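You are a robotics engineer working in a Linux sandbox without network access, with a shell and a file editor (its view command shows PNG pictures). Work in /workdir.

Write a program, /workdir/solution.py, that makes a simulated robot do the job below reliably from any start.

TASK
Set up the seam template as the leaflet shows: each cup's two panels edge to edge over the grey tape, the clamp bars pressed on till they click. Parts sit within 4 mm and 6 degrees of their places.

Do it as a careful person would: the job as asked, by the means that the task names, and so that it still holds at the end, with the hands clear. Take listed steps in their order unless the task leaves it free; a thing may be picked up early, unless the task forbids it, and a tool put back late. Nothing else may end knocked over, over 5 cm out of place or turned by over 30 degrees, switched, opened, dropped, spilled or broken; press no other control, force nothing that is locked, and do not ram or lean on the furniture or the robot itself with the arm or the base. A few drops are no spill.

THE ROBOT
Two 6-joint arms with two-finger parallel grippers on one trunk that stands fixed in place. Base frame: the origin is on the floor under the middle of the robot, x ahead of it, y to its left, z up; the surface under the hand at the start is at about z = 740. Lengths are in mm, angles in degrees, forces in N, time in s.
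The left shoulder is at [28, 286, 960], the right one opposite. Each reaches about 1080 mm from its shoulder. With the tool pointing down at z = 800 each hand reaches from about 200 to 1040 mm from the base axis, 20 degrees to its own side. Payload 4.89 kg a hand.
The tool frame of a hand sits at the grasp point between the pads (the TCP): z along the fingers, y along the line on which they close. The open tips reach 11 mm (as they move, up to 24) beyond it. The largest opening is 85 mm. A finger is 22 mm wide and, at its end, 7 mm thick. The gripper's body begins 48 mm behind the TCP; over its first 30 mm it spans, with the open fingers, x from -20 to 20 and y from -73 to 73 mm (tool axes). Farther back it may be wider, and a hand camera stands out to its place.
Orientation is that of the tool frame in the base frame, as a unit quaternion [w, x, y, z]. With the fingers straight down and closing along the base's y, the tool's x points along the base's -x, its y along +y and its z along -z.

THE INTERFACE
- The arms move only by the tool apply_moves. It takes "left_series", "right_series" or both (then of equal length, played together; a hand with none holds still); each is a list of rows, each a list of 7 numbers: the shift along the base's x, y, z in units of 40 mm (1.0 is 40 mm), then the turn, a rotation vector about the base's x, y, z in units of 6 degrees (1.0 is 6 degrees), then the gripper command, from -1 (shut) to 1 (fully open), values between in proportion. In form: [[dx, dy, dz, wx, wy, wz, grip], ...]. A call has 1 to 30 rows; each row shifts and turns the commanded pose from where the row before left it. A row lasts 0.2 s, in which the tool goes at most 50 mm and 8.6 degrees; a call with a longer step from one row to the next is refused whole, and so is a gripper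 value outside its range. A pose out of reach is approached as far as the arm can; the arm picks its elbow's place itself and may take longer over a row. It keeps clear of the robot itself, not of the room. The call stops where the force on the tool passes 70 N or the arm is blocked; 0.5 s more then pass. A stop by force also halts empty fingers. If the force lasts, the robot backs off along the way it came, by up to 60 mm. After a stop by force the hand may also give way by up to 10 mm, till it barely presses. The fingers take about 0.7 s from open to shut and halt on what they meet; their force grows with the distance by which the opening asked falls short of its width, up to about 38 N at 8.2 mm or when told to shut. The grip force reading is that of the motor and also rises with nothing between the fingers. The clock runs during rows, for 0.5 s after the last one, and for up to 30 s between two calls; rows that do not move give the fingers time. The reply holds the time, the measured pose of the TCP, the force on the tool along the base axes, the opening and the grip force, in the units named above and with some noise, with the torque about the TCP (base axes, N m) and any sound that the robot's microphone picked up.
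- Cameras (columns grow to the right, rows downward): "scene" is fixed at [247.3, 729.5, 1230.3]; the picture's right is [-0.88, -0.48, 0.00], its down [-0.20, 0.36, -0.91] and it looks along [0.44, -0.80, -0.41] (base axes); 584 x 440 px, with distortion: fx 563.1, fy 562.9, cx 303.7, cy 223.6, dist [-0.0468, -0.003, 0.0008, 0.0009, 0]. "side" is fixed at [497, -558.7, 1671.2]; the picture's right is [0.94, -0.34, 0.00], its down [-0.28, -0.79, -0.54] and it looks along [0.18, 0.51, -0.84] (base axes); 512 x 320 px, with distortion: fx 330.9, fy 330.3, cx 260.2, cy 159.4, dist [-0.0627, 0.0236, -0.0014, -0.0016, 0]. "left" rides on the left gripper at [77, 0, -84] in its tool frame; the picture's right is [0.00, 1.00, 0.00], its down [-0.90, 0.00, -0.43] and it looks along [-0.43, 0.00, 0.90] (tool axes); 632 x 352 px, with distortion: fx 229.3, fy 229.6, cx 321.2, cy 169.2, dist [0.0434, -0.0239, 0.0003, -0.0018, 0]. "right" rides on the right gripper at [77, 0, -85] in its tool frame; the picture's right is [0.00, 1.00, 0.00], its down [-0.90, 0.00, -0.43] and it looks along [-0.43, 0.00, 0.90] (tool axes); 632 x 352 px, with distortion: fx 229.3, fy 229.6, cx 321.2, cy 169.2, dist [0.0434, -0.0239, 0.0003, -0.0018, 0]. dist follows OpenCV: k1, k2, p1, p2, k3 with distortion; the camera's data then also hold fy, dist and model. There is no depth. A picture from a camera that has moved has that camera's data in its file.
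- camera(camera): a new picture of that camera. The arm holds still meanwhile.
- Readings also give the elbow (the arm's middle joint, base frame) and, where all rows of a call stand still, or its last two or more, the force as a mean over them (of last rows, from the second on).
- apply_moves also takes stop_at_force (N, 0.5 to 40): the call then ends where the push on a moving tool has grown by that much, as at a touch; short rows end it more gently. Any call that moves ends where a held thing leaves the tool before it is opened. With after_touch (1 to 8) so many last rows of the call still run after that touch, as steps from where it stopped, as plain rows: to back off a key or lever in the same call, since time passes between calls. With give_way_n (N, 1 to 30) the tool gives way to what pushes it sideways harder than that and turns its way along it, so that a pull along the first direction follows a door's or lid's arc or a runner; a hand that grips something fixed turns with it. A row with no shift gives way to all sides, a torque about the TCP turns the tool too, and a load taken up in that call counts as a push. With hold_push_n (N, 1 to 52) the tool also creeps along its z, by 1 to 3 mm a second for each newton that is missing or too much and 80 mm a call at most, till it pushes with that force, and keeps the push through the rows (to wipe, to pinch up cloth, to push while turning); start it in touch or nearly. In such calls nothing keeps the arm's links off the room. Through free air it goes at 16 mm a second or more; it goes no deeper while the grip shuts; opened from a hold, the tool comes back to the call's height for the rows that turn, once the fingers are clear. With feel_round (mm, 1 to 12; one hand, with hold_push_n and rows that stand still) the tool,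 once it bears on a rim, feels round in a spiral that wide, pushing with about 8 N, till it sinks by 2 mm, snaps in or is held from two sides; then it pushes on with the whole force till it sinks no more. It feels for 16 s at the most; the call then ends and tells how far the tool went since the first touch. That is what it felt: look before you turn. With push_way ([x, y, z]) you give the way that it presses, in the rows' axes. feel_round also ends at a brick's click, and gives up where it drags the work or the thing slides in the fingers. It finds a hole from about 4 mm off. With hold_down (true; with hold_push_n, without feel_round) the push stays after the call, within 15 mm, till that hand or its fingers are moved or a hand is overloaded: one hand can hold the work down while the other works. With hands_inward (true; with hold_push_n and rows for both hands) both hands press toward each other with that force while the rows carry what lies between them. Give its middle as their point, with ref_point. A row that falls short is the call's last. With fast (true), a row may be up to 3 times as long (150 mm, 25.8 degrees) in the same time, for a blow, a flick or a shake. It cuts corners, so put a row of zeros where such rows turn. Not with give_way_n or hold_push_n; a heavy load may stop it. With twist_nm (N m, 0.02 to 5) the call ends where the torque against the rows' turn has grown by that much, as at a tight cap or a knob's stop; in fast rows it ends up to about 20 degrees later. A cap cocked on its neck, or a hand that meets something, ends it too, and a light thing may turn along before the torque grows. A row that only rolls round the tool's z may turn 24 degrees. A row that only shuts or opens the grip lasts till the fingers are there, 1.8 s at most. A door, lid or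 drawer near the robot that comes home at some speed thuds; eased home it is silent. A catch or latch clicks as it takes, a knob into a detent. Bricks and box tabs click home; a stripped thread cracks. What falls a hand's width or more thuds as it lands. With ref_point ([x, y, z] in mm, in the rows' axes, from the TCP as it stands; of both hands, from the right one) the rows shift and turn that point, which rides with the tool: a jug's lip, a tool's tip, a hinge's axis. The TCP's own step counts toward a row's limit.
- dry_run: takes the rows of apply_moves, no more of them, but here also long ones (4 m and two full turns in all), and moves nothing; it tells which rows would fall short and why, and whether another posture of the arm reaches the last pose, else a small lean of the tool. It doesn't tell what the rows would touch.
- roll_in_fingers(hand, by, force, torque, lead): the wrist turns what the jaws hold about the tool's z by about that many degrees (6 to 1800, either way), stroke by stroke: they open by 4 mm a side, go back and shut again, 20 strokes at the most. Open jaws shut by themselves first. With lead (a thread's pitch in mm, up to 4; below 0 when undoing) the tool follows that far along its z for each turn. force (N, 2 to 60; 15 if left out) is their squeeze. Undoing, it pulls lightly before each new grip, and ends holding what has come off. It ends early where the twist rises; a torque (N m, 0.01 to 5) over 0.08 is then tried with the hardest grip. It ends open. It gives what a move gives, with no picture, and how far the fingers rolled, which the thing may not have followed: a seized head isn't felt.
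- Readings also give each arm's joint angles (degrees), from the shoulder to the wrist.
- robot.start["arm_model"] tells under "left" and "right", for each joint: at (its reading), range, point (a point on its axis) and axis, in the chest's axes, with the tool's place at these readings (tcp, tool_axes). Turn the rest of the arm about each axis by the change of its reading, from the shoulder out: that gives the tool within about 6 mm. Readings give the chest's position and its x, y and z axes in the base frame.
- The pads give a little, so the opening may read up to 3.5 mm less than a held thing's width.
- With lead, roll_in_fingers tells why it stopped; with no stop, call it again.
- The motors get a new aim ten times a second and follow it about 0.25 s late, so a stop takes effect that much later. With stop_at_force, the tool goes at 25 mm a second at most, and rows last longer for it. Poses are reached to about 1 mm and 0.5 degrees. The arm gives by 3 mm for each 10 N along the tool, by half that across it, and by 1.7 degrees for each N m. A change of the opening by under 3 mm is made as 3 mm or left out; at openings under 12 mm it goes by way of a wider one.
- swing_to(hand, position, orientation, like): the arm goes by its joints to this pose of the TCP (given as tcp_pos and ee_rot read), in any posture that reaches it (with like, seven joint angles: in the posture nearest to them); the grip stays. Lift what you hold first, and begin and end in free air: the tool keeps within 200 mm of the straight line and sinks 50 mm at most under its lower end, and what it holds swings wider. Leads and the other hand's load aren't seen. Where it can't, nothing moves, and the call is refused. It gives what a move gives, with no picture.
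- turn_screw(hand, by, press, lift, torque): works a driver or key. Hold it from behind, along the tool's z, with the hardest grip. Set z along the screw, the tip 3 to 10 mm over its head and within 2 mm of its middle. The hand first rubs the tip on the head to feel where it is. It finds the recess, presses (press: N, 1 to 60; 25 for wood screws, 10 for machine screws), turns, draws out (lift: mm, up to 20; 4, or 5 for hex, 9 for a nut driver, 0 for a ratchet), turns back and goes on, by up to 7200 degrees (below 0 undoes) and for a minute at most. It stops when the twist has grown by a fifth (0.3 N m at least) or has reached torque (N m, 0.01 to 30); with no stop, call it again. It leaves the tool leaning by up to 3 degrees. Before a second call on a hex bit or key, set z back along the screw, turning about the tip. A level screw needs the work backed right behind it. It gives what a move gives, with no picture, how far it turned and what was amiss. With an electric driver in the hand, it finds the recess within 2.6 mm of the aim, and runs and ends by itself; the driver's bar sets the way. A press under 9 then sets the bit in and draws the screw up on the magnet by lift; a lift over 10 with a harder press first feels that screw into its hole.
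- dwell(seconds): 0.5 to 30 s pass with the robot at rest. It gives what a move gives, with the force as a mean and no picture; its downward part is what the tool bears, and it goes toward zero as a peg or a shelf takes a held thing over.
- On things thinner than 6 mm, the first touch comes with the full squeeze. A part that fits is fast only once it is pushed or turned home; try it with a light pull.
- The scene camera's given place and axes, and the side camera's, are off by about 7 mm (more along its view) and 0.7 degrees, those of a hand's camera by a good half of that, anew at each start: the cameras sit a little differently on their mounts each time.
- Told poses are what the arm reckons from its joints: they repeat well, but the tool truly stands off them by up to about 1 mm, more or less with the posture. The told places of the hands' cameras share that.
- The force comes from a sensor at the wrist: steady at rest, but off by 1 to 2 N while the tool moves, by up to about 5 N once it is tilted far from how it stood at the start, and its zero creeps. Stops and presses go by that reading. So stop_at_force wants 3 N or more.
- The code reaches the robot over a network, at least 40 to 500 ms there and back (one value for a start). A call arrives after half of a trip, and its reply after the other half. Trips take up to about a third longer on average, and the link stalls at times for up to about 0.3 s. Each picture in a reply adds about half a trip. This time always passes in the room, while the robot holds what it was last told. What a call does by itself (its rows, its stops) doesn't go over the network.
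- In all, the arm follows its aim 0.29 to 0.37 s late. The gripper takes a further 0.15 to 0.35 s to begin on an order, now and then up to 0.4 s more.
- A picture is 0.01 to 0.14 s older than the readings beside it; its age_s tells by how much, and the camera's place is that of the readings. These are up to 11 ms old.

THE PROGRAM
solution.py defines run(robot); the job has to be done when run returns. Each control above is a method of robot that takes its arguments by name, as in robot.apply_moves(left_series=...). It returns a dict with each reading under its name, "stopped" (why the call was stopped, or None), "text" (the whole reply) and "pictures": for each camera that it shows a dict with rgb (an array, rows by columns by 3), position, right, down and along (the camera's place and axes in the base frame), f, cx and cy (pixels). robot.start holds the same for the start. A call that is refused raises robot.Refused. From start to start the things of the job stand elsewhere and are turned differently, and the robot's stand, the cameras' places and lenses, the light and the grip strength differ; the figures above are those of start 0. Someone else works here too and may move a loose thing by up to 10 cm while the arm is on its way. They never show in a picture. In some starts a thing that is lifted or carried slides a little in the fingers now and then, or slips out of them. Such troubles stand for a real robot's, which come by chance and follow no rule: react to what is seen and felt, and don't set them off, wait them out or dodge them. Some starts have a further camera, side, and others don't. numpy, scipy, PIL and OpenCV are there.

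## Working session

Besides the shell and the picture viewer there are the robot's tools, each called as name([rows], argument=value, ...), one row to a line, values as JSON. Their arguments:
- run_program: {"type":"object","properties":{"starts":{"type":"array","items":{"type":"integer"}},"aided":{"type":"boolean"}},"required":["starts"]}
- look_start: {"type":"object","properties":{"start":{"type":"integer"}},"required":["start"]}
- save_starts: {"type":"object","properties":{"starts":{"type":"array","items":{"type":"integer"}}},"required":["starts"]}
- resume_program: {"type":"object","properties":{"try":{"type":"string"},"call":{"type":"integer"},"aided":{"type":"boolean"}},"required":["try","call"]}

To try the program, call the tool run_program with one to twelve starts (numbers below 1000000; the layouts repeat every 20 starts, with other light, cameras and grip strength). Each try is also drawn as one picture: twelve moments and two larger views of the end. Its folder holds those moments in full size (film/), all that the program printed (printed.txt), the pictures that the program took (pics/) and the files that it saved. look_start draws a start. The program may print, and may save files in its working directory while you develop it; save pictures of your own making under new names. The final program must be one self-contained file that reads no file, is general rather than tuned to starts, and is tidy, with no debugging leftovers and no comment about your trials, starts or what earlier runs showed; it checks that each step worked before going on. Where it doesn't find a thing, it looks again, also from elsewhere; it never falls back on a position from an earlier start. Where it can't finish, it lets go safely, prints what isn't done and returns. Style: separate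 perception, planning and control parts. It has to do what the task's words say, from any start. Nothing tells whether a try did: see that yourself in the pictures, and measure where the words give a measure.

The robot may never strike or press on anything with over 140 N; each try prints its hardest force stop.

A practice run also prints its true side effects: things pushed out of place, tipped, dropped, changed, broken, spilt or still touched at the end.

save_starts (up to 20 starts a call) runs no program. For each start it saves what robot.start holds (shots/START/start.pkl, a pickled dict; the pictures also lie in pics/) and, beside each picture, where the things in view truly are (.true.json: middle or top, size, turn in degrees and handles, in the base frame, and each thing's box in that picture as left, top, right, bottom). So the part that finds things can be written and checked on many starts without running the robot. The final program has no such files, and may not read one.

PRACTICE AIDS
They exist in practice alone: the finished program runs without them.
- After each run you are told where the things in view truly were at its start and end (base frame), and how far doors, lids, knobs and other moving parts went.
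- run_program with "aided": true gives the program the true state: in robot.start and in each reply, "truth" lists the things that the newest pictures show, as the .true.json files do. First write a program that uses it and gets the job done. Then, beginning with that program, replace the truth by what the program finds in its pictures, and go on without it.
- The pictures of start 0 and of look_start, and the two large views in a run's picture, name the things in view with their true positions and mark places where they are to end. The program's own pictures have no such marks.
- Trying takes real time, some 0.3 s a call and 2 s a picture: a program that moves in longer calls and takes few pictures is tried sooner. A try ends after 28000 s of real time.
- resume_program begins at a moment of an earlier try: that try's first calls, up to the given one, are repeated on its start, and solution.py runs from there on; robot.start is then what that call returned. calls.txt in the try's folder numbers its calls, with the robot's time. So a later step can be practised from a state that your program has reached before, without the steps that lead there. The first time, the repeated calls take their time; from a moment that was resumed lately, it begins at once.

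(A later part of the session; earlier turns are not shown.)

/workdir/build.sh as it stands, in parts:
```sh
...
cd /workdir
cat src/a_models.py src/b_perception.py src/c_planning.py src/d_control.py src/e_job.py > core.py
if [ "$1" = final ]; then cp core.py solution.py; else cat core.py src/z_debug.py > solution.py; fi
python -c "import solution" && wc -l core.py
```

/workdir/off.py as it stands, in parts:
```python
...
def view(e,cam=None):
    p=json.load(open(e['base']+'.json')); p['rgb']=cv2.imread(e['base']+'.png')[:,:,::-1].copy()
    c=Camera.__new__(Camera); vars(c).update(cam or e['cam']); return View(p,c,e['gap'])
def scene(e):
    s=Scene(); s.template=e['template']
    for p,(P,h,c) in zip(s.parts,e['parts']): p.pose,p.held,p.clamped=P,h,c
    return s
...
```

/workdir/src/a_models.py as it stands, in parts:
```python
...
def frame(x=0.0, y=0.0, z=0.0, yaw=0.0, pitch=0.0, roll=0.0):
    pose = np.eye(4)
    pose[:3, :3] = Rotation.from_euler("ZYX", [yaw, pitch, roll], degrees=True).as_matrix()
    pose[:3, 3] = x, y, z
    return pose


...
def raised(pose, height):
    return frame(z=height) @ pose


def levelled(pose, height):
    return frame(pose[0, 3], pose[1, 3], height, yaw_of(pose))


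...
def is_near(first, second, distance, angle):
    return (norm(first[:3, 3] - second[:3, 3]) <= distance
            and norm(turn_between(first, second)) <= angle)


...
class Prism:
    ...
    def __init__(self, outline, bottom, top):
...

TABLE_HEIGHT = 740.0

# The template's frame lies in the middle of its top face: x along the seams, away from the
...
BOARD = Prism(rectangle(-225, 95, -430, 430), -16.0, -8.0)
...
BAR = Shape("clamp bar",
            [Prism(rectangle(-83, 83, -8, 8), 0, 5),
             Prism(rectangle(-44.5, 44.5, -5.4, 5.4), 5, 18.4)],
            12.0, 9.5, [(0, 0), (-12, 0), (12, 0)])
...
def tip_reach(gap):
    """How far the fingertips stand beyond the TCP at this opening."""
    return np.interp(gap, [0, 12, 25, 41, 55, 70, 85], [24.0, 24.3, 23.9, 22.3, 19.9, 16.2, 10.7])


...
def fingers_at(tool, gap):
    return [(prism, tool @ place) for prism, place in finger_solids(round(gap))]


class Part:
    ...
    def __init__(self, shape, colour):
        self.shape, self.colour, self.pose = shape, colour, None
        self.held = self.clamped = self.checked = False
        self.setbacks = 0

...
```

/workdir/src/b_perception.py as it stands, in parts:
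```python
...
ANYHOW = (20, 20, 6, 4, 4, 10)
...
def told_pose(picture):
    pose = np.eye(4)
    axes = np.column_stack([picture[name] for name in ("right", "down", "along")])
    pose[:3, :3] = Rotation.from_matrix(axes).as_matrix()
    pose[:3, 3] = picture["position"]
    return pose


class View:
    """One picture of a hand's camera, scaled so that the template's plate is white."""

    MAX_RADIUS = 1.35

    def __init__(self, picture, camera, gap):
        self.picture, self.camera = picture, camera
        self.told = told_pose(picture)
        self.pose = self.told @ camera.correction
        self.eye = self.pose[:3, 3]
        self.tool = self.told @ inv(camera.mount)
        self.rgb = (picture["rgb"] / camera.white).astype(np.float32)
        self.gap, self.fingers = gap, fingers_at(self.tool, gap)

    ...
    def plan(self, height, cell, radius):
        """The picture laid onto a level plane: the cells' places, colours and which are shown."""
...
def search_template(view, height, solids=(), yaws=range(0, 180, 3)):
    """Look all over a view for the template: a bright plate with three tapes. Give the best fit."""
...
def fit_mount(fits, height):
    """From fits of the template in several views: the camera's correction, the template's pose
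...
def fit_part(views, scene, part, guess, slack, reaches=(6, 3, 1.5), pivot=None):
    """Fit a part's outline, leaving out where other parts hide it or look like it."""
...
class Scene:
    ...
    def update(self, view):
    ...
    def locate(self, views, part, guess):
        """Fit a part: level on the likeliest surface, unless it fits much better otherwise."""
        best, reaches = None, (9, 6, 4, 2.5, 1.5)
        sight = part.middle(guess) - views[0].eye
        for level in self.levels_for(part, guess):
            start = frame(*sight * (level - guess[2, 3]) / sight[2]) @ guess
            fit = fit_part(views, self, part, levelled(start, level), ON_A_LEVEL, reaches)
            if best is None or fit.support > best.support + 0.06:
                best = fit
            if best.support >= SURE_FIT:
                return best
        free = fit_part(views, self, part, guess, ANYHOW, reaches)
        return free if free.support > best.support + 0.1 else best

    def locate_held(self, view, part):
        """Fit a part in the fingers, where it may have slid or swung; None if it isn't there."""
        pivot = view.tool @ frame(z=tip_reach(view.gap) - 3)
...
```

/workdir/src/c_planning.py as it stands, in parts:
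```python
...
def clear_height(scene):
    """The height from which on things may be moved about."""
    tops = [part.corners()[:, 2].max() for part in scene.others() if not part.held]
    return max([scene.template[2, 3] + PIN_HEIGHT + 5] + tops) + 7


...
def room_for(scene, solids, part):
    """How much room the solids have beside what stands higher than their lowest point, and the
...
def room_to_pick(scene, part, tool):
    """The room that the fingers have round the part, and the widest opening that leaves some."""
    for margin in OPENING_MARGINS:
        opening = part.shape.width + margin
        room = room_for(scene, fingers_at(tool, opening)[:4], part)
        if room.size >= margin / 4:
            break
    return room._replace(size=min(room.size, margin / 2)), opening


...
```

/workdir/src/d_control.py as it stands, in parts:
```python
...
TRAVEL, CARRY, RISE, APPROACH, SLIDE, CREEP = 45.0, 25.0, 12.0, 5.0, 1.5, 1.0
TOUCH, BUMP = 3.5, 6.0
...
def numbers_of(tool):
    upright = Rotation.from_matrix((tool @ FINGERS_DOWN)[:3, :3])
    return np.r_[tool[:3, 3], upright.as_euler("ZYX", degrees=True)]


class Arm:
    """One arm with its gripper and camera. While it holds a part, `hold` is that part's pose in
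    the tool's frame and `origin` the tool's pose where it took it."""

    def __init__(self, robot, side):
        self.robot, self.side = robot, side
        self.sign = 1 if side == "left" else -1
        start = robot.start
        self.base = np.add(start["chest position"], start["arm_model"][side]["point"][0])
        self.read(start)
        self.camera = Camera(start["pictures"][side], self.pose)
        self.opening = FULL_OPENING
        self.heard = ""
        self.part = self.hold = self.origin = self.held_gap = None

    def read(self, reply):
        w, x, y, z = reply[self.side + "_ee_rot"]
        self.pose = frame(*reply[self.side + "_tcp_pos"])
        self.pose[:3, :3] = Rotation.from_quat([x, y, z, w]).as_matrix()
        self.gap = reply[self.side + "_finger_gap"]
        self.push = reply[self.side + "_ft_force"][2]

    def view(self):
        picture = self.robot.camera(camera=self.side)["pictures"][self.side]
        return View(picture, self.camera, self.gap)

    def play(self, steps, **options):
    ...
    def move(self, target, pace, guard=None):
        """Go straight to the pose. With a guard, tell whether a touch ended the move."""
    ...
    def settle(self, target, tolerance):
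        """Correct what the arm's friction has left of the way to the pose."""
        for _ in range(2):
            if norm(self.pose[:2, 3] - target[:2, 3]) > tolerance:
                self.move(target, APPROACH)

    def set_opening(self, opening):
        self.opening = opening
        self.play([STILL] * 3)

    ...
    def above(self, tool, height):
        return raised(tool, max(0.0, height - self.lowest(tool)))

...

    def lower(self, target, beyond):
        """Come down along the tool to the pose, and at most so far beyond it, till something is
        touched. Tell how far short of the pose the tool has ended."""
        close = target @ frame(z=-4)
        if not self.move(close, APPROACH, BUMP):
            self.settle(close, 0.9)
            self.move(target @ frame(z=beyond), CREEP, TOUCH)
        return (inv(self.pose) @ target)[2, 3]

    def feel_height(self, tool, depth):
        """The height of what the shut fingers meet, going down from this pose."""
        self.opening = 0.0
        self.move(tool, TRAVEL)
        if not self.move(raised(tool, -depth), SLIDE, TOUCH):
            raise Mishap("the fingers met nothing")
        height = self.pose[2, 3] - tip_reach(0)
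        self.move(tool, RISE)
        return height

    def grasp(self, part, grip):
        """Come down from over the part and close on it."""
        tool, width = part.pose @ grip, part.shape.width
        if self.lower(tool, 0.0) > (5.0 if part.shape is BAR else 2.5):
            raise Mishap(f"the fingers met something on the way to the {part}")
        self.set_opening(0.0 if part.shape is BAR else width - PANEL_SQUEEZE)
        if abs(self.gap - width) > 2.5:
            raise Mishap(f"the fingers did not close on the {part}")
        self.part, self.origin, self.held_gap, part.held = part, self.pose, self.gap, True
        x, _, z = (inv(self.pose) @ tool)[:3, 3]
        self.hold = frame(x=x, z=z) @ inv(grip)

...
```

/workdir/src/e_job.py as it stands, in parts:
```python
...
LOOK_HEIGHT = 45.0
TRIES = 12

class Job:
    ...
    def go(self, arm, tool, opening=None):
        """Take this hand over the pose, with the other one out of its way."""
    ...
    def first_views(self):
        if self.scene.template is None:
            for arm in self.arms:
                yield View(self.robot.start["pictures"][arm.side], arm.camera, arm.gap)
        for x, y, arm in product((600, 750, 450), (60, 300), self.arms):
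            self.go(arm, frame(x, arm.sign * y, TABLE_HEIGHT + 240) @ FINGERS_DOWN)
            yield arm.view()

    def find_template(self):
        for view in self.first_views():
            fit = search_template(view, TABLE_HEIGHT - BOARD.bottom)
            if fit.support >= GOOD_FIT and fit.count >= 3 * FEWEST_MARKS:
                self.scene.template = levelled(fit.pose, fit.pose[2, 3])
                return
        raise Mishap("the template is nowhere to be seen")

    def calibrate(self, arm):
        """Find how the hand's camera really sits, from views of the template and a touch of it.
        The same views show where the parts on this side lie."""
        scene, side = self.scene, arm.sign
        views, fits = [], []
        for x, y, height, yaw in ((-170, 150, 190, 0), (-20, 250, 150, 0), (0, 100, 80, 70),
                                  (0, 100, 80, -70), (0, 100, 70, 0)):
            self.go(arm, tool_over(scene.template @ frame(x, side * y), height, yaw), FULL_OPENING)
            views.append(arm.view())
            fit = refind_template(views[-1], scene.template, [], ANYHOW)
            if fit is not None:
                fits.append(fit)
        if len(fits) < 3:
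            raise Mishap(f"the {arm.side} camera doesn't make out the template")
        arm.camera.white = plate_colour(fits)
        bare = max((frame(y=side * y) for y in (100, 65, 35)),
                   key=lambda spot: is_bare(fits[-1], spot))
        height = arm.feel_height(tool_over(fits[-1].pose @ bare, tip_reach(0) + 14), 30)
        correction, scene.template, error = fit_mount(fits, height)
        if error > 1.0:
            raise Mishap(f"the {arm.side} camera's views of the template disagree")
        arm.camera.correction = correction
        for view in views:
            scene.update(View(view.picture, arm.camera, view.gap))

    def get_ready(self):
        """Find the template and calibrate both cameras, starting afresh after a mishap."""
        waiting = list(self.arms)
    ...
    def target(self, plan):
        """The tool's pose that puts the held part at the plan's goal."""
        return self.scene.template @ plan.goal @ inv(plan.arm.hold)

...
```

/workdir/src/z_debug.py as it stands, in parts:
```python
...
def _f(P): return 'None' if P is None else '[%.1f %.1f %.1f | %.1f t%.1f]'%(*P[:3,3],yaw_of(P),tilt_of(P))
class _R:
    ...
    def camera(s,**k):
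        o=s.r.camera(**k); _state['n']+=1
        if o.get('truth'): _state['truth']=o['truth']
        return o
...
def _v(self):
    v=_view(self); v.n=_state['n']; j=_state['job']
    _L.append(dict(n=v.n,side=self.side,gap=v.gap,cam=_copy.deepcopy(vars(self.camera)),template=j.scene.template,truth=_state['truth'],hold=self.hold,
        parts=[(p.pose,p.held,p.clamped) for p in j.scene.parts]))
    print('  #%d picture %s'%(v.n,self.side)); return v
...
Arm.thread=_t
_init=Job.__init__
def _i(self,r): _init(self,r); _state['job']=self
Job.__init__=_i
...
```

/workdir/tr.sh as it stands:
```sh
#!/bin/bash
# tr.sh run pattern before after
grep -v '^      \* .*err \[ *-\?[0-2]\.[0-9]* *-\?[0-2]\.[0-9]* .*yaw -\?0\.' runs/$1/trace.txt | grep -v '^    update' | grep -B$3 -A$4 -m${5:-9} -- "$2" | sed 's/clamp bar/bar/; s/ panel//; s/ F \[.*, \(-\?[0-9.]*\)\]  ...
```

View /workdir/tmp/a.png

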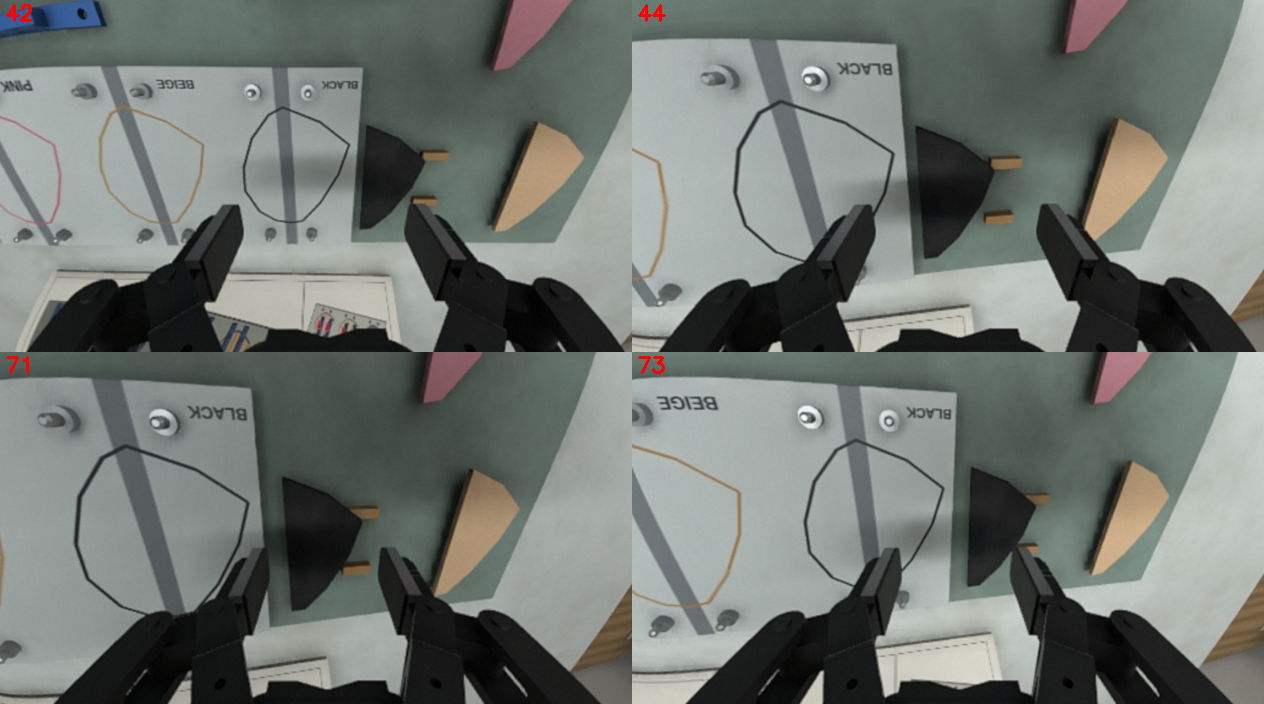

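```bash
cd /workdir && ./tr.sh 011_start3 'Trying' 7 22 | grep -v 'g- \[' | cut -c1-150
```

```text
  #69 picture left
    locate black wide 1 [785.3 130.8 754.2 | -0.6 t0.0] on T [0.4 125.7 0.0 | -0.5 t0.0] sup 0.96/113 err [ 0.5 -0.7 -1.3] yaw 0.4 tilt 0
  #71 191s l n8 g6.0 [763.0, 157.9, 777.7] Fz 0.5 gap 71.1   
  #72 193s l n5 g3.5 [763.5, 158.0, 776.6] Fz 1.3 gap 71.1  TOUCH 
Trying again: the fingers did not close on the black wide.
> recover
  #78 picture left
> fetch black wide [0.0 128.0 0.0 | 0.0 t0.0]
> examine black wide left
  #80 picture left
    locate black wide 1 [785.5 130.4 754.2 | -0.4 t0.0] on T [0.5 126.6 0.0 | -0.5 t0.0] sup 0.99/113 err [ 0.7 -0.1 -1.3] yaw -0.4 tilt 0
  #82 211s l n8 g6.0 [762.9, 158.2, 778.4] Fz 0.4 gap 71.1   
  #83 213s l n6 g3.5 [763.3, 157.6, 776.5] Fz 0.9 gap 71.1  TOUCH 
  #85 218s l n7 g6.0 [763.6, 157.5, 803.0] Fz -0.1 gap 54.7   
  #87 picture left
    held black wide ('change [ 1.  -0.2 -0.5] [ 1.5 -0.1 -0.5]', 'err [ 0.9 -0.1 -2.4] yaw 0.7 tilt 2')
> set_down
  #89 225s l n6 g6.0 [761.5, 160.2, 781.4] Fz 0.3 gap 54.7   
--
  #148 picture left
    locate beige wide 1 [785.3 1.7 754.2 | -0.1 t0.0] on T [0.3 -2.1 -0.0 | -0.2 t0.0] sup 0.93/101 err [-0.6  0.2 -1.3] yaw -0.1 tilt 0
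  #150 354s l n8 g6.0 [764.3, 29.0, 778.2] Fz 0.4 gap 71.1   
  #152 358s l n5 g3.5 [763.0, 29.1, 776.7] Fz 0.9 gap 71.1  TOUCH 
Trying again: the fingers met something on the way to the beige wide.
> recover
  #156 picture left
> push_seam_shut beige
  #158 368s l n5 g6.0 [792.1, -62.1, 783.8] Fz 0.3 gap 0.0   
  #159 370s l n5 g3.5 [790.9, -62.0, 780.3] Fz 0.7 gap 0.0   
  #160 374s l n15 g6.0 [792.5, -42.4, 780.0] Fz -0.3 gap 0.0   
> inspect beige
  #164 picture left
    locate beige wide 1 [786.4 4.9 754.2 | -0.7 t0.0] on T [1.3 1.2 0.0 | -0.9 t0.0] sup 1.00/65 err [ 0.7  1.4 -1.3] yaw -0.7 tilt 0
    locate beige slim 1 [780.9 5.1 759.2 | 0.1 t0.0] on T [-4.2 1.5 5.0 | -0.0 t0.0] sup 1.00/66 err [-4.1  1.6  3.7] yaw 0.1 tilt 0
> fetch beige slim [-1.0 -15.0 0.0 | 0.0 t0.0]
> examine beige slim right
--
  #291 picture left
    locate bar 2 [620.6 109.6 746.2 | 90.0 t0.0] on T [-165.5 105.0 -8.0 | 89.9 t0.0] sup 0.90/101 err [ 0.6 -0.4 -1.3] yaw -0.0 tilt 0
  #294 652s l n8 g6.0 [621.0, 110.0, 784.0] Fz 0.2 gap 27.9   
  #295 654s l n6 g3.5 [620.5, 109.5, 780.0] Fz 0.2 gap 27.9   
Trying again: the fingers did not close on the bar.
> recover
  #300 picture left
      * 6 bar None -> [620.6 -104.5 742.9 | 89.9 t5.0] err [-0.1 -5.  -4.7] yaw -0.1 tilt 0
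> clamp black [0.0 108.0 5.0 | 0.0 t0.0]
> fetch bar [0.0 108.0 5.0 | 0.0 t0.0]
> examine bar left
  #302 picture left
    locate bar 1 [574.9 169.6 747.2 | 89.4 t0.8] on T [-211.2 165.5 -7.0 | 89.3 t0.8] sup 1.00/62 err [-0.1 -0.2 -0.3] yaw 0.4 tilt 0
  #304 picture left
    locate bar 2 [575.7 169.6 748.5 | 89.4 t10.2] on T [-210.4 165.4 -5.7 | 89.3 t10.2] sup 1.00/100 err [-1.  -0.5  0.8] yaw 0.4 tilt 0
> examine bar left
  #307 picture left
    locate bar 1 [575.7 169.6 748.9 | 89.5 t9.3] on T [-210.8 165.6 -5.3 | 89.4 t9.3] sup 0.99/67 err [-0.8 -0.5  1.3] yaw 0.5 tilt 0
  #309 picture left
```

```bash
cd /workdir && ./tr.sh 011_start11 'Trying' 7 22 | grep -v 'g- \[' | cut -c1-150; for r in runs/011_*; do echo $r $(grep -c FEEL $r/trace.txt) feel, $(grep -c '^> push' $r/trace.txt) pushes, $(grep -c '^> drag' $r/trace.txt) drags, $(grep -c '^> thread' $r/trace.txt) threads, $(grep -c '^> fetch' $r/trace.txt) fetches, $(grep -c '^> find' $r/trace.txt) finds, $(grep -c '^> examine' $r/trace.txt) ex; done
```

```text
  #229 picture left
    locate bar 1 [661.6 209.1 747.7 | 89.9 t0.0] on T [-122.7 105.1 -8.0 | 89.9 t0.0] sup 1.00/62 err [-0.4 -0.9  0.2] yaw -0.1 tilt 0
  #231 490s l n8 g6.0 [661.1, 209.7, 786.3] Fz 1.0 gap 28.1   
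  #232 492s l n6 g3.5 [661.6, 208.5, 781.3] Fz 0.3 gap 28.1   
Trying again: the fingers did not close on the bar.
> recover
  #237 picture left
      * 10 bar [661.6 209.1 747.7 | 89.9 t0.0] -> None 
> clamp beige [0.0 22.0 5.0 | 0.0 t0.0]
> fetch bar [0.0 22.0 5.0 | 0.0 t0.0]
> examine bar left
  #239 picture left
    locate bar 1 [585.7 -0.8 747.7 | 86.1 t0.0] on T [-199.1 -104.8 -8.0 | 86.0 t0.0] sup 0.98/62 err [-0.3 -0.8  0.2] yaw 0.1 tilt 0
  #241 508s l n8 g6.0 [584.7, -0.2, 785.8] Fz 0.7 gap 27.5   
  #244 512s l n5 g3.5 [586.1, -0.1, 782.1] Fz 0.7 gap 27.5   
  #246 517s l n9 g6.0 [586.3, -0.2, 820.1] Fz 0.1 gap 12.1   
  #248 picture left
    held bar ('change [0.7 0.  0.2] [-0.1 -1.   0.2]', 'err [ 0.3 -0.6 -0.3] yaw 0.5 tilt 1')
runs/011_start10 1 feel, 3 pushes, 0 drags, 6 threads, 12 fetches, 0 finds, 12 ex
runs/011_start11 3 feel, 3 pushes, 0 drags, 6 threads, 15 fetches, 1 finds, 15 ex
runs/011_start12 0 feel, 3 pushes, 0 drags, 6 threads, 12 fetches, 0 finds, 12 ex
runs/011_start13 0 feel, 3 pushes, 0 drags, 6 threads, 12 fetches, 1 finds, 16 ex
runs/011_start2 2 feel, 3 pushes, 0 drags, 6 threads, 12 fetches, 1 finds, 14 ex
runs/011_start3 2 feel, 4 pushes, 1 drags, 6 threads, 18 fetches, 0 finds, 24 ex
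runs/011_start4 1 feel, 3 pushes, 0 drags, 6 threads, 12 fetches, 1 finds, 12 ex
runs/011_start5 2 feel, 3 pushes, 0 drags, 6 threads, 13 fetches, 1 finds, 15 ex
runs/011_start6 1 feel, 3 pushes, 0 drags, 6 threads, 13 fetches, 0 finds, 13 ex
runs/011_start7 1 feel, 4 pushes, 4 drags, 6 threads, 16 fetches, 1 finds, 23 ex
runs/011_start8 1 feel, 3 pushes, 0 drags, 6 threads, 13 fetches, 0 finds, 16 ex
runs/011_start9 2 feel, 3 pushes, 0 drags, 6 threads, 12 fetches, 0 finds, 13 ex
```

```bash
cd /workdir && grep mount runs/011_start*/trace.txt | sed 's/\[(np.*//; s/runs.011_//; s/.trace.txt: *mount//' | cut -c1-110; ./tr.sh 011_start3 '^> fetch black wide' 0 200 1 | grep -v ' g- \[\|picture' | sed -n 1,112p | cut -c1-140
```

```text
start10 [ 6.5 -2.1 -3.7] [0.07 0.35 0.03] [785.3 4.6 755.8 | 0.1 t0.0] err 0.34 
start10 [ 1.8 -0.   2.5] [-0.12  0.57 -0.35] [786.0 5.3 755.8 | 0.0 t0.0] err 0.33 
start11 [ 4.1 -1.8 -6.6] [-0.06  0.19  0.06] [785.1 103.9 756.3 | -0.0 t0.0] err 0.36 
start11 [-5.5 -3.2 -7.7] [-0.16  0.04  0.23] [784.6 105.7 755.7 | 0.1 t0.0] err 0.30 
start12 [3.  3.7 7.1] [-0.42  0.08 -0.29] [686.2 5.7 756.2 | 0.1 t0.0] err 0.33 
start12 [-0.1  1.4 -1.9] [-0.07  0.37 -0.4 ] [684.1 4.6 755.9 | 0.1 t0.0] err 0.38 
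start13 [-2.3  0.4 -5.3] [0.15 0.12 0.2 ] [785.3 5.8 756.1 | -0.0 t0.0] err 0.39 
start13 [-3.8 -0.4  1.4] [ 0.15 -0.05 -0.39] [785.0 3.9 755.9 | 0.1 t0.0] err 0.35 
start2 [-0.4  1.3 -3.3] [-0.05  0.02  0.02] [785.1 5.4 755.9 | 0.0 t0.0] err 0.31 
start2 [-1.2 -2.6  2. ] [-0.08 -0.09  0.22] [784.9 4.5 755.6 | 0.1 t0.0] err 0.46 
start3 [-1.   1.  -3.4] [-0.27  0.27 -0.14] [785.1 4.6 755.7 | 0.1 t0.0] err 0.31 
start3 [ 3.7 -0.5  4.9] [-0.59 -0.07  0.16] [784.9 5.5 754.2 | 0.1 t0.0] err 0.36 
start4 [-4.9  2.6 -3. ] [-0.11 -0.07  0.13] [684.8 4.5 755.9 | 0.1 t0.0] err 0.40 
start4 [-5.1 -2.6  3. ] [-0.5   0.22  0.11] [685.9 4.7 755.9 | -0.0 t0.0] err 0.42 
start5 [ 1.1  4.6 -0. ] [-0.02  0.44 -0.46] [784.9 5.3 756.5 | -0.0 t0.0] err 0.34 
start5 [0.6 0.3 0.6] [-0.34  0.29 -0.13] [785.6 4.7 755.5 | 0.1 t0.0] err 0.42 
start6 [-0.  -1.8  1.6] [ 0.26  0.35 -0.07] [785.0 54.3 755.7 | 0.1 t0.0] err 0.36 
start6 [ 3.7 -1.4 -3.3] [-0.31  0.52 -0.1 ] [785.9 54.6 755.3 | 0.0 t0.0] err 0.29 
start7 [-1.6  3.1 -0.2] [-0.04  0.2  -0.06] [735.1 54.6 755.8 | 0.2 t0.0] err 0.33 
start7 [-0.2  1.1  5.8] [-0.36 -0.06 -0.12] [735.8 55.5 756.1 | 0.1 t0.0] err 0.39 
start8 [ 1.9 -1.2 -7.5] [-0.13 -0.24 -0.15] [785.1 55.9 756.2 | 0.1 t0.0] err 0.32 
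start8 [-0.4 -3.   0.8] [-0.14  0.22 -0.25] [784.4 54.2 755.8 | 0.1 t0.0] err 0.35 
start9 [ 4.  -0.6  2.4] [-0.07  0.38  0.1 ] [685.3 5.3 755.9 | 0.1 t0.0] err 0.39 
start9 [-2.1  2.9  2.9] [-0.31  0.36  0.19] [685.3 4.3 755.7 | 0.1 t0.0] err 0.34 
> fetch black wide [0.0 128.0 0.0 | 0.0 t0.0]
> examine black wide left
    locate black wide 1 [795.8 247.2 754.2 | 0.1 t0.0] on T [10.1 243.8 0.0 | 0.3 t0.0] sup 0.99/114 err [ 0.8 -0.3 -1.3] yaw 0.1 tilt 0
  #35 108s l n8 g6.0 [773.5, 274.4, 778.2] Fz 0.8 gap 71.1   
  #36 110s l n6 g3.5 [775.1, 274.2, 774.3] Fz 0.7 gap 71.1   
  #38 115s l n7 g6.0 [774.8, 274.3, 801.1] Fz -0.1 gap 54.4   
    held black wide ('change [ 0.6 -0.2  0.5] [-0.6 -0.5  0.5]', 'err [ 0.6 -0.5 -2.3] yaw 0.1 tilt 1')
> set_down
  #42 123s l n6 g6.0 [764.9, 159.3, 779.1] Fz 0.5 gap 54.4   
  #43 126s l n9 g3.5 [765.1, 158.9, 776.4] Fz 0.7 gap 54.4  TOUCH 
> inspect black
    locate black wide 1 [784.7 130.6 754.2 | -0.9 t0.0] on T [-0.8 127.2 0.0 | -0.7 t0.0] sup 0.98/113 err [ 0.1  0.1 -1.3] yaw 0.1 tilt 0
> fetch black slim [-1.0 115.0 0.0 | 0.0 t0.0]
> examine black slim right
    locate black slim 1 [794.7 -343.8 754.2 | 0.0 t0.0] on T [9.9 -349.9 0.0 | -0.0 t0.0] sup 0.96/116 err [-0.3  0.7 -1.3] yaw 0.0 tilt 0
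  #53 148s r n8 g6.0 [806.9, -364.5, 780.0] Fz 0.1 gap 57.1   
  #54 150s r n5 g3.5 [806.8, -364.8, 776.3] Fz 0.7 gap 57.1   
  #56 155s r n7 g6.0 [806.5, -364.5, 803.5] Fz -0.6 gap 40.8   
    held black slim ('change [-0.1  0.2  0.1] [-0.8  0.2  0. ]', 'err [-0.5  0.1 -2.7] yaw -0.4 tilt 2')
> set_down
  #60 165s r n6 g6.0 [795.6, 98.1, 779.8] Fz 0.0 gap 40.8   
  #62 168s r n9 g3.5 [796.2, 98.7, 777.2] Fz 1.0 gap 40.8  TOUCH 
> inspect black
    locate black wide 1 [785.0 130.8 754.2 | -0.7 t0.0] on T [0.1 125.7 0.0 | -0.6 t0.0] sup 0.96/113 err [ 0.3 -0.7 -1.3] yaw 0.3 tilt 0
    locate black slim 1 [785.0 118.8 754.2 | 0.6 t0.0] on T [0.2 113.7 0.0 | 0.6 t0.0] sup 0.99/116 err [ 0.2 -0.7 -1.3] yaw 0.6 tilt 0
> fetch black wide [0.0 128.0 0.0 | 0.0 t0.0]
> examine black wide left
    locate black wide 1 [785.3 130.8 754.2 | -0.6 t0.0] on T [0.4 125.7 0.0 | -0.5 t0.0] sup 0.96/113 err [ 0.5 -0.7 -1.3] yaw 0.4 tilt 0
  #71 191s l n8 g6.0 [763.0, 157.9, 777.7] Fz 0.5 gap 71.1   
  #72 193s l n5 g3.5 [763.5, 158.0, 776.6] Fz 1.3 gap 71.1  TOUCH 
Trying again: the fingers did not close on the black wide.
> recover
> fetch black wide [0.0 128.0 0.0 | 0.0 t0.0]
> examine black wide left
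    locate black wide 1 [785.5 130.4 754.2 | -0.4 t0.0] on T [0.5 126.6 0.0 | -0.5 t0.0] sup 0.99/113 err [ 0.7 -0.1 -1.3] yaw -0.4 tilt 0
  #82 211s l n8 g6.0 [762.9, 158.2, 778.4] Fz 0.4 gap 71.1   
  #83 213s l n6 g3.5 [763.3, 157.6, 776.5] Fz 0.9 gap 71.1  TOUCH 
  #85 218s l n7 g6.0 [763.6, 157.5, 803.0] Fz -0.1 gap 54.7   
    held black wide ('change [ 1.  -0.2 -0.5] [ 1.5 -0.1 -0.5]', 'err [ 0.9 -0.1 -2.4] yaw 0.7 tilt 2')
> set_down
  #89 225s l n6 g6.0 [761.5, 160.2, 781.4] Fz 0.3 gap 54.7   
  #90 228s l n9 g3.5 [761.3, 160.1, 777.1] Fz 1.1 gap 54.7  TOUCH 
> inspect black
    locate black wide 1 [783.9 132.2 754.2 | 0.0 t0.0] on T [-1.1 128.4 -0.0 | -0.1 t0.0] sup 1.00/113 err [-0.1 -0.3 -1.3] yaw 0.0 tilt 0
    locate black slim 1 [785.3 117.3 754.2 | 0.6 t0.0] on T [0.3 113.5 0.0 | 0.5 t0.0] sup 0.99/116 err [ 0.5 -0.2 -1.3] yaw 0.6 tilt 0
> push_seam_shut black
  #96 239s l n5 g6.0 [794.4, 66.6, 784.5] Fz 0.3 gap 0.0   
  #98 242s l n6 g3.5 [792.9, 66.5, 780.1] Fz 0.4 gap 0.0   
  #99 247s l n16 g6.0 [793.4, 87.2, 779.9] Fz 0.2 gap 0.0   
> inspect black
    locate black wide 1 [784.4 133.1 754.2 | 1.3 t0.0] on T [-0.6 129.3 0.0 | 1.2 t0.0] sup 0.84/63 err [-0.2 -0.4 -1.3] yaw 1.3 tilt 0
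    locate black slim 1 [786.7 133.1 754.2 | 0.1 t0.0] on T [1.7 129.3 0.0 | -0.1 t0.0] sup 0.96/49 err [ 0.7 -0.4 -1.3] yaw 0.1 tilt 0
> fetch beige wide [0.0 -2.0 0.0 | 0.0 t0.0]
> examine beige wide left
    locate beige wide 1 [793.8 347.7 756.0 | 0.2 t0.7] on T [8.0 343.9 1.8 | 0.3 t0.7] sup 1.00/112 err [-1.3  0.2  0.7] yaw 0.2 tilt 0
    locate beige wide 2 [794.8 347.7 754.2 | 0.1 t0.0] on T [9.0 343.9 0.0 | 0.2 t0.0] sup 0.90/224 err [-0.3  0.2 -1.3] yaw 0.1 tilt 0
  #110 267s l n8 g6.0 [772.9, 375.5, 778.4] Fz 0.4 gap 70.7   
  #111 269s l n6 g3.5 [772.9, 375.3, 774.6] Fz 0.3 gap 70.7   
  #113 273s l n7 g6.0 [772.7, 374.3, 800.4] Fz -0.2 gap 54.4   
    held beige wide ('change [0.  0.3 0.4] [ 0.7 -1.2  0.3]', 'err [-1.   0.9 -1.5] yaw 0.4 tilt 0')
> set_down
  #117 283s l n6 g6.0 [765.1, 29.3, 779.1] Fz 0.3 gap 54.4   
  #119 287s l n8 g3.5 [763.9, 29.4, 776.8] Fz 1.1 gap 54.4  TOUCH 
> inspect beige
    locate beige wide 1 [785.6 1.5 754.2 | -0.2 t0.0] on T [0.4 -2.3 -0.0 | -0.1 t0.0] sup 0.94/97 err [-0.3  0.  -1.3] yaw -0.2 tilt 0
> fetch beige slim [-1.0 -15.0 0.0 | 0.0 t0.0]
> examine beige slim right
      * 0 black wide [784.9 133.1 754.2 | 1.1 t0.0] -> [783.2 135.3 754.2 | 1.4 t0.0] err [-1.4  1.8 -1.3] yaw 1.4 tilt 0
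    locate beige slim 1 [640.0 -294.2 754.2 | 0.1 t0.0] on T [-145.6 -299.6 -0.0 | -0.1 t0.0] sup 1.00/114 err [ 0.1  0.3 -1.3] yaw 0.1 tilt
  #129 309s r n8 g6.0 [652.0, -314.8, 780.6] Fz 0.1 gap 57.1   
  #130 311s r n6 g3.5 [652.1, -314.7, 776.5] Fz 0.0 gap 57.1   
  #132 316s r n7 g6.0 [651.7, -314.7, 803.1] Fz -0.5 gap 40.8   
    held beige slim ('change [0.4 0.4 0.3] [ 1.1 -0.1 -0.3]', 'err [ 0.5  0.5 -3. ] yaw -0.3 tilt 1')
> set_down
  #136 325s r n6 g6.0 [795.6, -30.8, 781.0] Fz 0.1 gap 40.8   
  #137 327s r n9 g3.5 [795.0, -30.1, 777.1] Fz 0.9 gap 40.8  TOUCH 
> inspect beige
    locate beige wide 1 [786.1 1.7 753.3 | -0.2 t2.1] on T [1.0 -3.0 -0.9 | -0.3 t2.1] sup 1.00/101 err [ 0.2  0.2 -3.2] yaw -0.2 tilt 0
    locate beige wide 2 [785.8 1.5 753.9 | -0.3 t2.5] on T [0.7 -3.1 -0.3 | -0.4 t2.5] sup 0.99/214 err [-0.   0.1 -2.8] yaw -0.3 tilt 0
    locate beige slim 1 [783.0 -10.2 754.2 | 0.9 t0.0] on T [-2.2 -14.8 -0.0 | 0.8 t0.0] sup 1.00/114 err [-0.7  0.3 -1.3] yaw -0.1 tilt 0
> fetch beige wide [0.0 -2.0 0.0 | 0.0 t0.0]
> examine beige wide left
    locate beige wide 1 [785.3 1.7 754.2 | -0.1 t0.0] on T [0.3 -2.1 -0.0 | -0.2 t0.0] sup 0.93/101 err [-0.6  0.2 -1.3] yaw -0.1 tilt 0
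  #150 354s l n8 g6.0 [764.3, 29.0, 778.2] Fz 0.4 gap 71.1   
  #152 358s l n5 g3.5 [763.0, 29.1, 776.7] Fz 0.9 gap 71.1  TOUCH 
Trying again: the fingers met something on the way to the beige wide.
> recover
> push_seam_shut beige
  #158 368s l n5 g6.0 [792.1, -62.1, 783.8] Fz 0.3 gap 0.0   
  #159 370s l n5 g3.5 [790.9, -62.0, 780.3] Fz 0.7 gap 0.0   
  #160 374s l n15 g6.0 [792.5, -42.4, 780.0] Fz -0.3 gap 0.0   
> inspect beige
    locate beige wide 1 [786.4 4.9 754.2 | -0.7 t0.0] on T [1.3 1.2 0.0 | -0.9 t0.0] sup 1.00/65 err [ 0.7  1.4 -1.3] yaw -0.7 tilt 0
    locate beige slim 1 [780.9 5.1 759.2 | 0.1 t0.0] on T [-4.2 1.5 5.0 | -0.0 t0.0] sup 1.00/66 err [-4.1  1.6  3.7] yaw 0.1 tilt 0
> fetch beige slim [-1.0 -15.0 0.0 | 0.0 t0.0]
> examine beige slim right
    locate beige slim 1 [784.1 5.2 754.2 | -0.3 t0.0] on T [-0.9 0.4 -0.0 | -0.3 t0.0] sup 1.00/49 err [-1.   1.7 -1.3] yaw -0.3 tilt 0
```

```bash
cd /workdir && for s in 3 5 6 2; do grep -m2 -A1 'g3.5' runs/011_start$s/trace.txt | grep g3.5 | cut -c1-110; done; sed -n '/#72 193s/,/#75 /p' runs/011_start3/trace.txt | cut -c1-110;  for s in 3 2 4 5 6 7 8; do echo $s $(grep -A6 '^> set_down' runs/011_start$s/trace.txt | grep 'g3.5' | awk '{print $3 $8 ($NF=="TOUCH"?"":"*")}'); done
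```

```text
  #13 29s l n21 g3.5 [785.3, 104.9, 779.7] F [-0.3, -0.2, 0.5] gap 0.0  TOUCH 
  #28 86s r n21 g3.5 [782.3, -97.7, 778.2] F [0.0, 0.3, 0.8] gap 0.0  TOUCH 
  #13 26s l n22 g3.5 [780.9, 103.0, 780.5] F [0.2, 0.0, 1.2] gap 0.0  TOUCH 
  #28 76s r n21 g3.5 [784.7, -96.9, 779.5] F [0.3, 0.7, 0.8] gap 0.0  TOUCH 
  #13 29s l n21 g3.5 [786.7, 152.8, 779.7] F [0.6, -0.4, 0.5] gap 0.0  TOUCH 
  #28 79s r n22 g3.5 [787.7, -50.7, 779.3] F [0.0, 0.2, 1.1] gap 0.0  TOUCH 
  #13 25s l n22 g3.5 [784.7, 105.6, 779.9] F [-0.6, -0.3, 0.6] gap 0.0  TOUCH 
  #28 79s r n22 g3.5 [786.1, -94.1, 779.6] F [0.8, -0.6, 0.5] gap 0.0  TOUCH 
  #72 193s l n5 g3.5 [763.5, 158.0, 776.6] F [-0.1, 0.0, 1.3] gap 71.1  TOUCH 
  #73 195s l n3 g- [763.9, 158.2, 781.3] F [-1.2, 0.9, 8.9] gap 50.7   
Trying again: the fingers did not close on the black wide panel.
> recover
  #74 197s l n4 g- [763.7, 157.7, 781.8] F [-0.3, -0.4, 2.6] gap 49.6   
  #75 199s l n3 g- [763.6, 157.8, 781.6] F [-0.1, -0.6, 0.1] gap 54.7   
3 l776.4] r777.2] l777.1] l776.8] r777.1] r777.1] l776.9] r775.3] r777.3]
2 l777.4] r778.3] l776.6] r778.8] l776.2] r779.2]
4 l777.3] r778.5] l776.4] r779.1] l776.6] r778.9]
5 l777.0] r778.4] l777.7] r778.8] l777.0] r776.4] r778.9]
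6 l776.4] r778.9] l778.5] l776.5] r778.3] l776.8] r778.2]
7 l777.5] r779.0] l776.7] r779.2] l776.7] r779.3]
8 l776.5] r779.2] l779.1] l777.2] r779.0] l777.3] r778.3]
```

```bash
cd /workdir && cat > ed.py <<'E'
A,B,C,D,E,Z=['/workdir/src/'+n for n in('a_models.py','b_perception.py','c_planning.py','d_control.py','e_job.py','z_debug.py')]
def sub(path,old,new):
    s=open(path).read(); assert s.count(old)==1,(path,s.count(old),old); open(path,'w').write(s.replace(old,new))
def between(path,start,end,new):
    s=open(path).read(); a=s.index(start); b=s.index(end,a); open(path,'w').write(s[:a]+new+s[b:])
E
python - <<'EOF'
from ed import *
sub(A,"TABLE_HEIGHT = 740.0\n","TABLE_HEIGHT, PLATE_HEIGHT = 740.0, 756.0\n")
sub(B,'''    """One picture of a hand's camera, scaled so that the template's plate is white."""''',
'''    """One picture of a hand's camera, scaled so that the template's plate is white. The hand
    truly stands higher than told by `rise`."""''')
sub(B,"""    def __init__(self, picture, camera, gap):
        self.picture, self.camera = picture, camera
        self.told = told_pose(picture)
""","""    def __init__(self, picture, camera, gap, rise):
        self.picture, self.camera = picture, camera
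        self.told = raised(told_pose(picture), rise)
""")
sub(B,"""        free = fit_part(views, self, part, guess, ANYHOW, reaches)
        return free if free.support > best.support + 0.1 else best
""","""        free = fit_part(views, self, part, guess, ANYHOW, reaches)
        if is_near(free.pose, best.pose, 2.5, 3.0):
            return best._replace(support=max(best.support, free.support))
        return free if free.support > best.support + 0.1 else best
""")
sub(C,"""        room = room_for(scene, fingers_at(tool, opening)[:4], part)
""","""        sunk = tool @ frame(z=tip_reach(part.shape.width) - tip_reach(opening))
        room = room_for(scene, fingers_at(sunk, opening)[:4], part)
""")
sub(C,'''    """The room that the fingers have round the part, and the widest opening that leaves some."""''',
'''    """The room that the fingers have round the part, and the widest opening that leaves some.
    The tips sink as they close, so the open fingers are taken to reach that deep."""''')
sub(D,"""    the tool's frame and `origin` the tool's pose where it took it.\"\"\"""","""    the tool's frame and `origin` the tool's pose where it took it. `rise` corrects the heights
    that it tells.\"\"\"""")
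sub(D,"""        self.read(start)
""","""        self.rise = 0.0
        self.read(start)
""")
sub(D,"""        self.pose = frame(*reply[self.side + "_tcp_pos"])
""","""        self.pose = raised(frame(*reply[self.side + "_tcp_pos"]), self.rise)
""")
sub(D,"""        return View(picture, self.camera, self.gap)
""","""        return View(picture, self.camera, self.gap, self.rise)

    def correct_heights(self, by):
        self.rise += by
        self.pose = raised(self.pose, by)
""")
between(D,"    def lower(self","    def feel_height",'''    def lower(self, target, beyond):
        """Come down along the tool to the pose, and at most so far beyond it. Tell how far short
        of the pose something was touched (-inf if nothing was)."""
        close = target @ frame(z=-4)
        touched = self.move(close, APPROACH, BUMP)
        if not touched:
            self.settle(close, 0.9)
            touched = self.move(target @ frame(z=beyond), CREEP, TOUCH)
        return (inv(self.pose) @ target)[2, 3] if touched else -np.inf

''')
sub(D,"""        if self.lower(tool, 0.0) > (5.0 if part.shape is BAR else 2.5):
""","""        above_grip = self.lower(tool, 0.0) + tip_reach(width) - tip_reach(self.gap)
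        if above_grip > (5.5 if part.shape is BAR else 3.6):
""")
sub(E,"""yield View(self.robot.start["pictures"][arm.side], arm.camera, arm.gap)""","""yield View(self.robot.start["pictures"][arm.side], arm.camera, arm.gap, arm.rise)""")
sub(E,"search_template(view, TABLE_HEIGHT - BOARD.bottom)","search_template(view, PLATE_HEIGHT)")
sub(E,"""        correction, scene.template, error = fit_mount(fits, height)
""","""        correction, template, error = fit_mount(fits, height)
""")
sub(E,"""        arm.camera.correction = correction
        for view in views:
            scene.update(View(view.picture, arm.camera, view.gap))
""","""        arm.camera.correction = correction
        arm.correct_heights(PLATE_HEIGHT - height)
        scene.template = levelled(template, PLATE_HEIGHT)
        for view in views:
            scene.update(View(view.picture, arm.camera, view.gap, arm.rise))
""")
sub(E,"TRIES = 12","TRIES = 20")
sub(Z,"side=self.side,gap=v.gap,","side=self.side,gap=v.gap,rise=self.rise,")
sub(Z,"_init=Job.__init__\n","""DROPS=4; _rng=[None]
_lu=Job.line_up
def _d(self,plan):
    arm=plan.arm
    if _rng[0] is None: _rng[0]=np.random.default_rng(int(self.robot.start['pictures']['left']['rgb'].sum())+SEED)
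    if _state.get('drops',0)<DROPS and _rng[0].random()<(0.3 if arm.part.shape is BAR else 0.25) and norm((self.target(plan)-arm.pose)[:2,3])>30:
        _state['drops']=_state.get('drops',0)+1; u=_rng[0].random()
        a,b=numbers_of(arm.pose),numbers_of(arm.above(self.target(plan),clear_height(self.scene)))
        self.go(arm,frame(*(a+u*(b-a))))
        print('DROP',arm.part,'share %.2f'%u,'at',_f(inv(self.scene.template)@arm.part.pose))
        o=arm.opening; arm.set_opening(arm.gap+12); arm.set_opening(o)
    return _lu(self,plan)
Job.line_up=_d; SEED=0
_init=Job.__init__
""")
sub('/workdir/off.py',"return View(p,c,e['gap'])","return View(p,c,e['gap'],e.get('rise',0))")
EOF
./build.sh; grep -h '^> find' runs/011*/trace.txt | sort | uniq -c; grep -h -B1 'FEEL' runs/011*/trace.txt | grep -o 'first touch.*' | tr -d '\n'
```

```text
1683 core.py
      6 > find clamp bar
first touch: [-1.0, -0.4, 0.2]']first touch: [-1.7, 0.6, 0.1]']first touch: [-1.1, 0.9, 0.1]']first touch: [-0.8, 0.5, 0.1]']first touch: [-1.3, 0.4, 0.1]']first touch: [0.0, -0.6, -6.2]']first touch: [-1.1, -0.5, 0.2]']first touch: [0.1, -0.4, -6.1]']first touch: [-0.1, -1.3, 0.1]']first touch: [-1.0, -1.1, 0.2]']first touch: [-1.2, -0.5, 0.2]']first touch: [-1.0, -0.6, 0.2]']first touch: [0.2, -0.1, -6.0]']first touch: [-1.1, 0.0, 0.1]']first touch: [-1.1, 0.0, 0.1]']first touch: [-0.9, -1.2, 0.1]']
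```

```bash
cd /workdir && for s in 2 11; do ./tr.sh 011_start$s 'FEEL' 4 2 3 | grep -v picture | sed 's/stopped in row.*FEEL/FEEL/' | cut -c1-130; done; ./tr.sh 011_start2 '^> find' 3 12 | cut -c1-140; sed -n 1,22p runs/011_start2/trace.txt | grep -c bar; grep -v '^  #' runs/011_start2/trace.txt | sed -n 1,24p | grep 'bar' | cut -c1-130
```

```text
  #190 412s l n4 g- [784.2, 113.3, 820.2] Fz -0.5 gap 11.9   
> thread (0, 0) [784.1 112.9 795.3 | -180.0 t179.0]
  #191 413s l n4 g6.0 [784.1, 112.5, 806.6] Fz -0.2 gap 11.9   
  #192 416s l n17 g6.0 [784.4, 112.5, 798.9] Fz 1.4 gap 11.9  TOUCH 
  #193 422s l n2 g- [783.1, 112.9, 798.7] Fz 1.6 gap 11.9  stopped in row 2 (left hand): it sank and bears again, or is held from 
  #194 425s l n13 g22.0 [783.7, 113.0, 797.3] Fz 2.6 gap 11.9 snap TOUCH 
  #195 426s l n3 g- [783.7, 113.1, 797.3] Fz 0.6 gap 21.9   
--
  #225 491s r n4 g6.0 [787.0, -16.4, 805.8] Fz -0.3 gap 11.9   
  #226 493s r n2 g- [785.5, -16.7, 805.5] Fz -0.2 gap 11.9   
  #227 494s r n2 g- [786.6, -16.4, 806.6] Fz 0.0 gap 11.9   
  #228 496s r n17 g6.0 [786.5, -16.5, 802.2] Fz 0.3 gap 11.9  TOUCH 
  #229 500s r n2 g- [786.6, -17.0, 795.9] Fz 1.8 gap 11.9  stopped in row 2 (right hand): it sank and bears again, or is held from
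  #230 503s r n13 g22.0 [786.1, -16.9, 794.8] Fz 2.8 gap 11.9 snap TOUCH 
  #231 505s r n3 g- [787.0, -16.7, 794.2] Fz 0.1 gap 21.9   
> thread (0, 0) [784.9 256.1 794.2 | 180.0 t179.0]
  #206 433s l n4 g6.0 [784.4, 256.5, 805.8] Fz 0.6 gap 12.1   
  #207 434s l n2 g- [785.0, 255.7, 804.5] Fz 0.6 gap 12.1   
  #208 436s l n16 g6.0 [784.9, 255.7, 801.5] Fz 0.5 gap 12.1  TOUCH 
  #209 443s l n2 g- [783.1, 256.4, 795.8] Fz 1.0 gap 12.1  stopped in row 2 (left hand): it sank and bears again, or is held from 
  #210 445s l n13 g22.0 [783.2, 256.0, 794.4] Fz 2.9 gap 12.1 snap TOUCH 
  #211 447s l n3 g- [783.2, 256.1, 793.3] Fz 0.4 gap 22.0   
--
  #266 558s l n5 g6.0 [784.5, 81.8, 805.1] Fz 0.7 gap 12.1   
  #267 560s l n2 g- [785.8, 81.9, 806.1] Fz 0.8 gap 12.1   
  #268 561s l n2 g- [785.0, 81.1, 806.1] Fz 0.1 gap 12.1   
  #269 563s l n17 g6.0 [784.7, 81.4, 802.7] Fz 1.6 gap 12.1  TOUCH 
  #270 570s l n2 g- [783.7, 82.5, 796.3] Fz 1.7 gap 12.1  stopped in row 2 (left hand): it sank and bears again, or is held from t
  #271 572s l n13 g22.0 [783.9, 82.5, 794.9] Fz 3.2 gap 12.1 snap TOUCH 
  #272 574s l n3 g- [783.7, 82.5, 794.5] Fz 0.0 gap 22.0   
--
  #305 647s l n4 g- [786.6, -47.5, 820.0] Fz 0.4 gap 12.1   
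> thread (0, 0) [785.7 -47.8 794.5 | 180.0 t179.3]
  #306 648s l n4 g6.0 [785.8, -48.1, 805.6] Fz 0.6 gap 12.1   
  #307 651s l n17 g6.0 [785.4, -48.4, 802.1] Fz 1.4 gap 12.1  TOUCH 
  #308 657s l n2 g- [784.7, -47.1, 796.5] Fz 1.5 gap 12.1  stopped in row 2 (left hand): it sank and bears again, or is held from 
  #309 660s l n13 g22.0 [784.9, -47.4, 795.0] Fz 2.1 gap 12.1 snap TOUCH 
  #310 662s l n3 g- [784.9, -47.4, 794.9] Fz 1.0 gap 22.0   
  #246 540s l n13 g22.0 [784.6, -102.9, 796.6] Fz 1.6 gap 11.9 snap TOUCH 
  #247 542s l n3 g- [784.5, -102.9, 796.1] Fz -0.2 gap 21.9   
> clamp pink [0.0 -152.0 5.0 | 0.0 t0.0]
> find bar
  #248 544s l n5 g- [784.5, -103.0, 810.1] Fz -0.2 gap 21.9   
  #249 546s l n8 g- [618.0, -101.1, 885.6] Fz 0.0 gap 84.8   
  #250 picture left
> fetch bar [0.0 -152.0 5.0 | 0.0 t0.0]
> examine bar right
  #251 549s l n6 g- [618.1, -101.3, 911.0] Fz 0.2 gap 84.8   
  #252 553s l n15 g- [519.5, 419.9, 959.7] Fz 0.5 gap 84.8   
  #253 557s r n17 g- [643.2, -102.5, 823.4] Fz -0.7 gap 28.1   
  #254 picture right
    locate bar 1 [619.3 -100.2 745.3 | 90.6 t5.8] on T [-166.3 -104.7 -10.3 | 90.7 t5.8] sup 0.98/64 err [ 0.2  0.1 -2.2] yaw 0.6 tilt 0
  #255 559s r n5 g- [686.3, -102.0, 839.8] Fz -1.1 gap 28.1   
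  #256 picture right
3
      * 6 clamp bar None -> [626.3 -117.8 728.7 | 89.0 t5.0] err [  6.9 -17.2 -18.8] yaw -1.0 tilt 0
      * 7 clamp bar None -> [672.4 -119.0 727.0 | 88.3 t7.3] err [ 11.4 -18.4 -20.6] yaw -1.7 tilt 0
      * 8 clamp bar None -> [620.6 110.4 747.9 | 90.2 t0.0] err [0.6 0.4 0.4] yaw 0.2 tilt 0
      * 9 clamp bar None -> [579.8 -110.0 738.0 | 90.0 t1.5] err [ 1.7 -9.8 -9.5] yaw -0.0 tilt 0
      * 10 clamp bar None -> [663.4 110.2 747.9 | 90.1 t0.0] err [1.4 0.2 0.4] yaw 0.1 tilt 0
      * 11 clamp bar None -> [578.1 110.3 747.9 | 90.1 t0.0] err [0.1 0.3 0.4] yaw 0.1 tilt 0
      * 7 clamp bar [672.4 -119.0 727.0 | 88.3 t7.3] -> [661.5 -99.2 747.6 | 90.2 t0.0] err [-0.5  0.8  0.1] yaw 0.2 tilt 0
```

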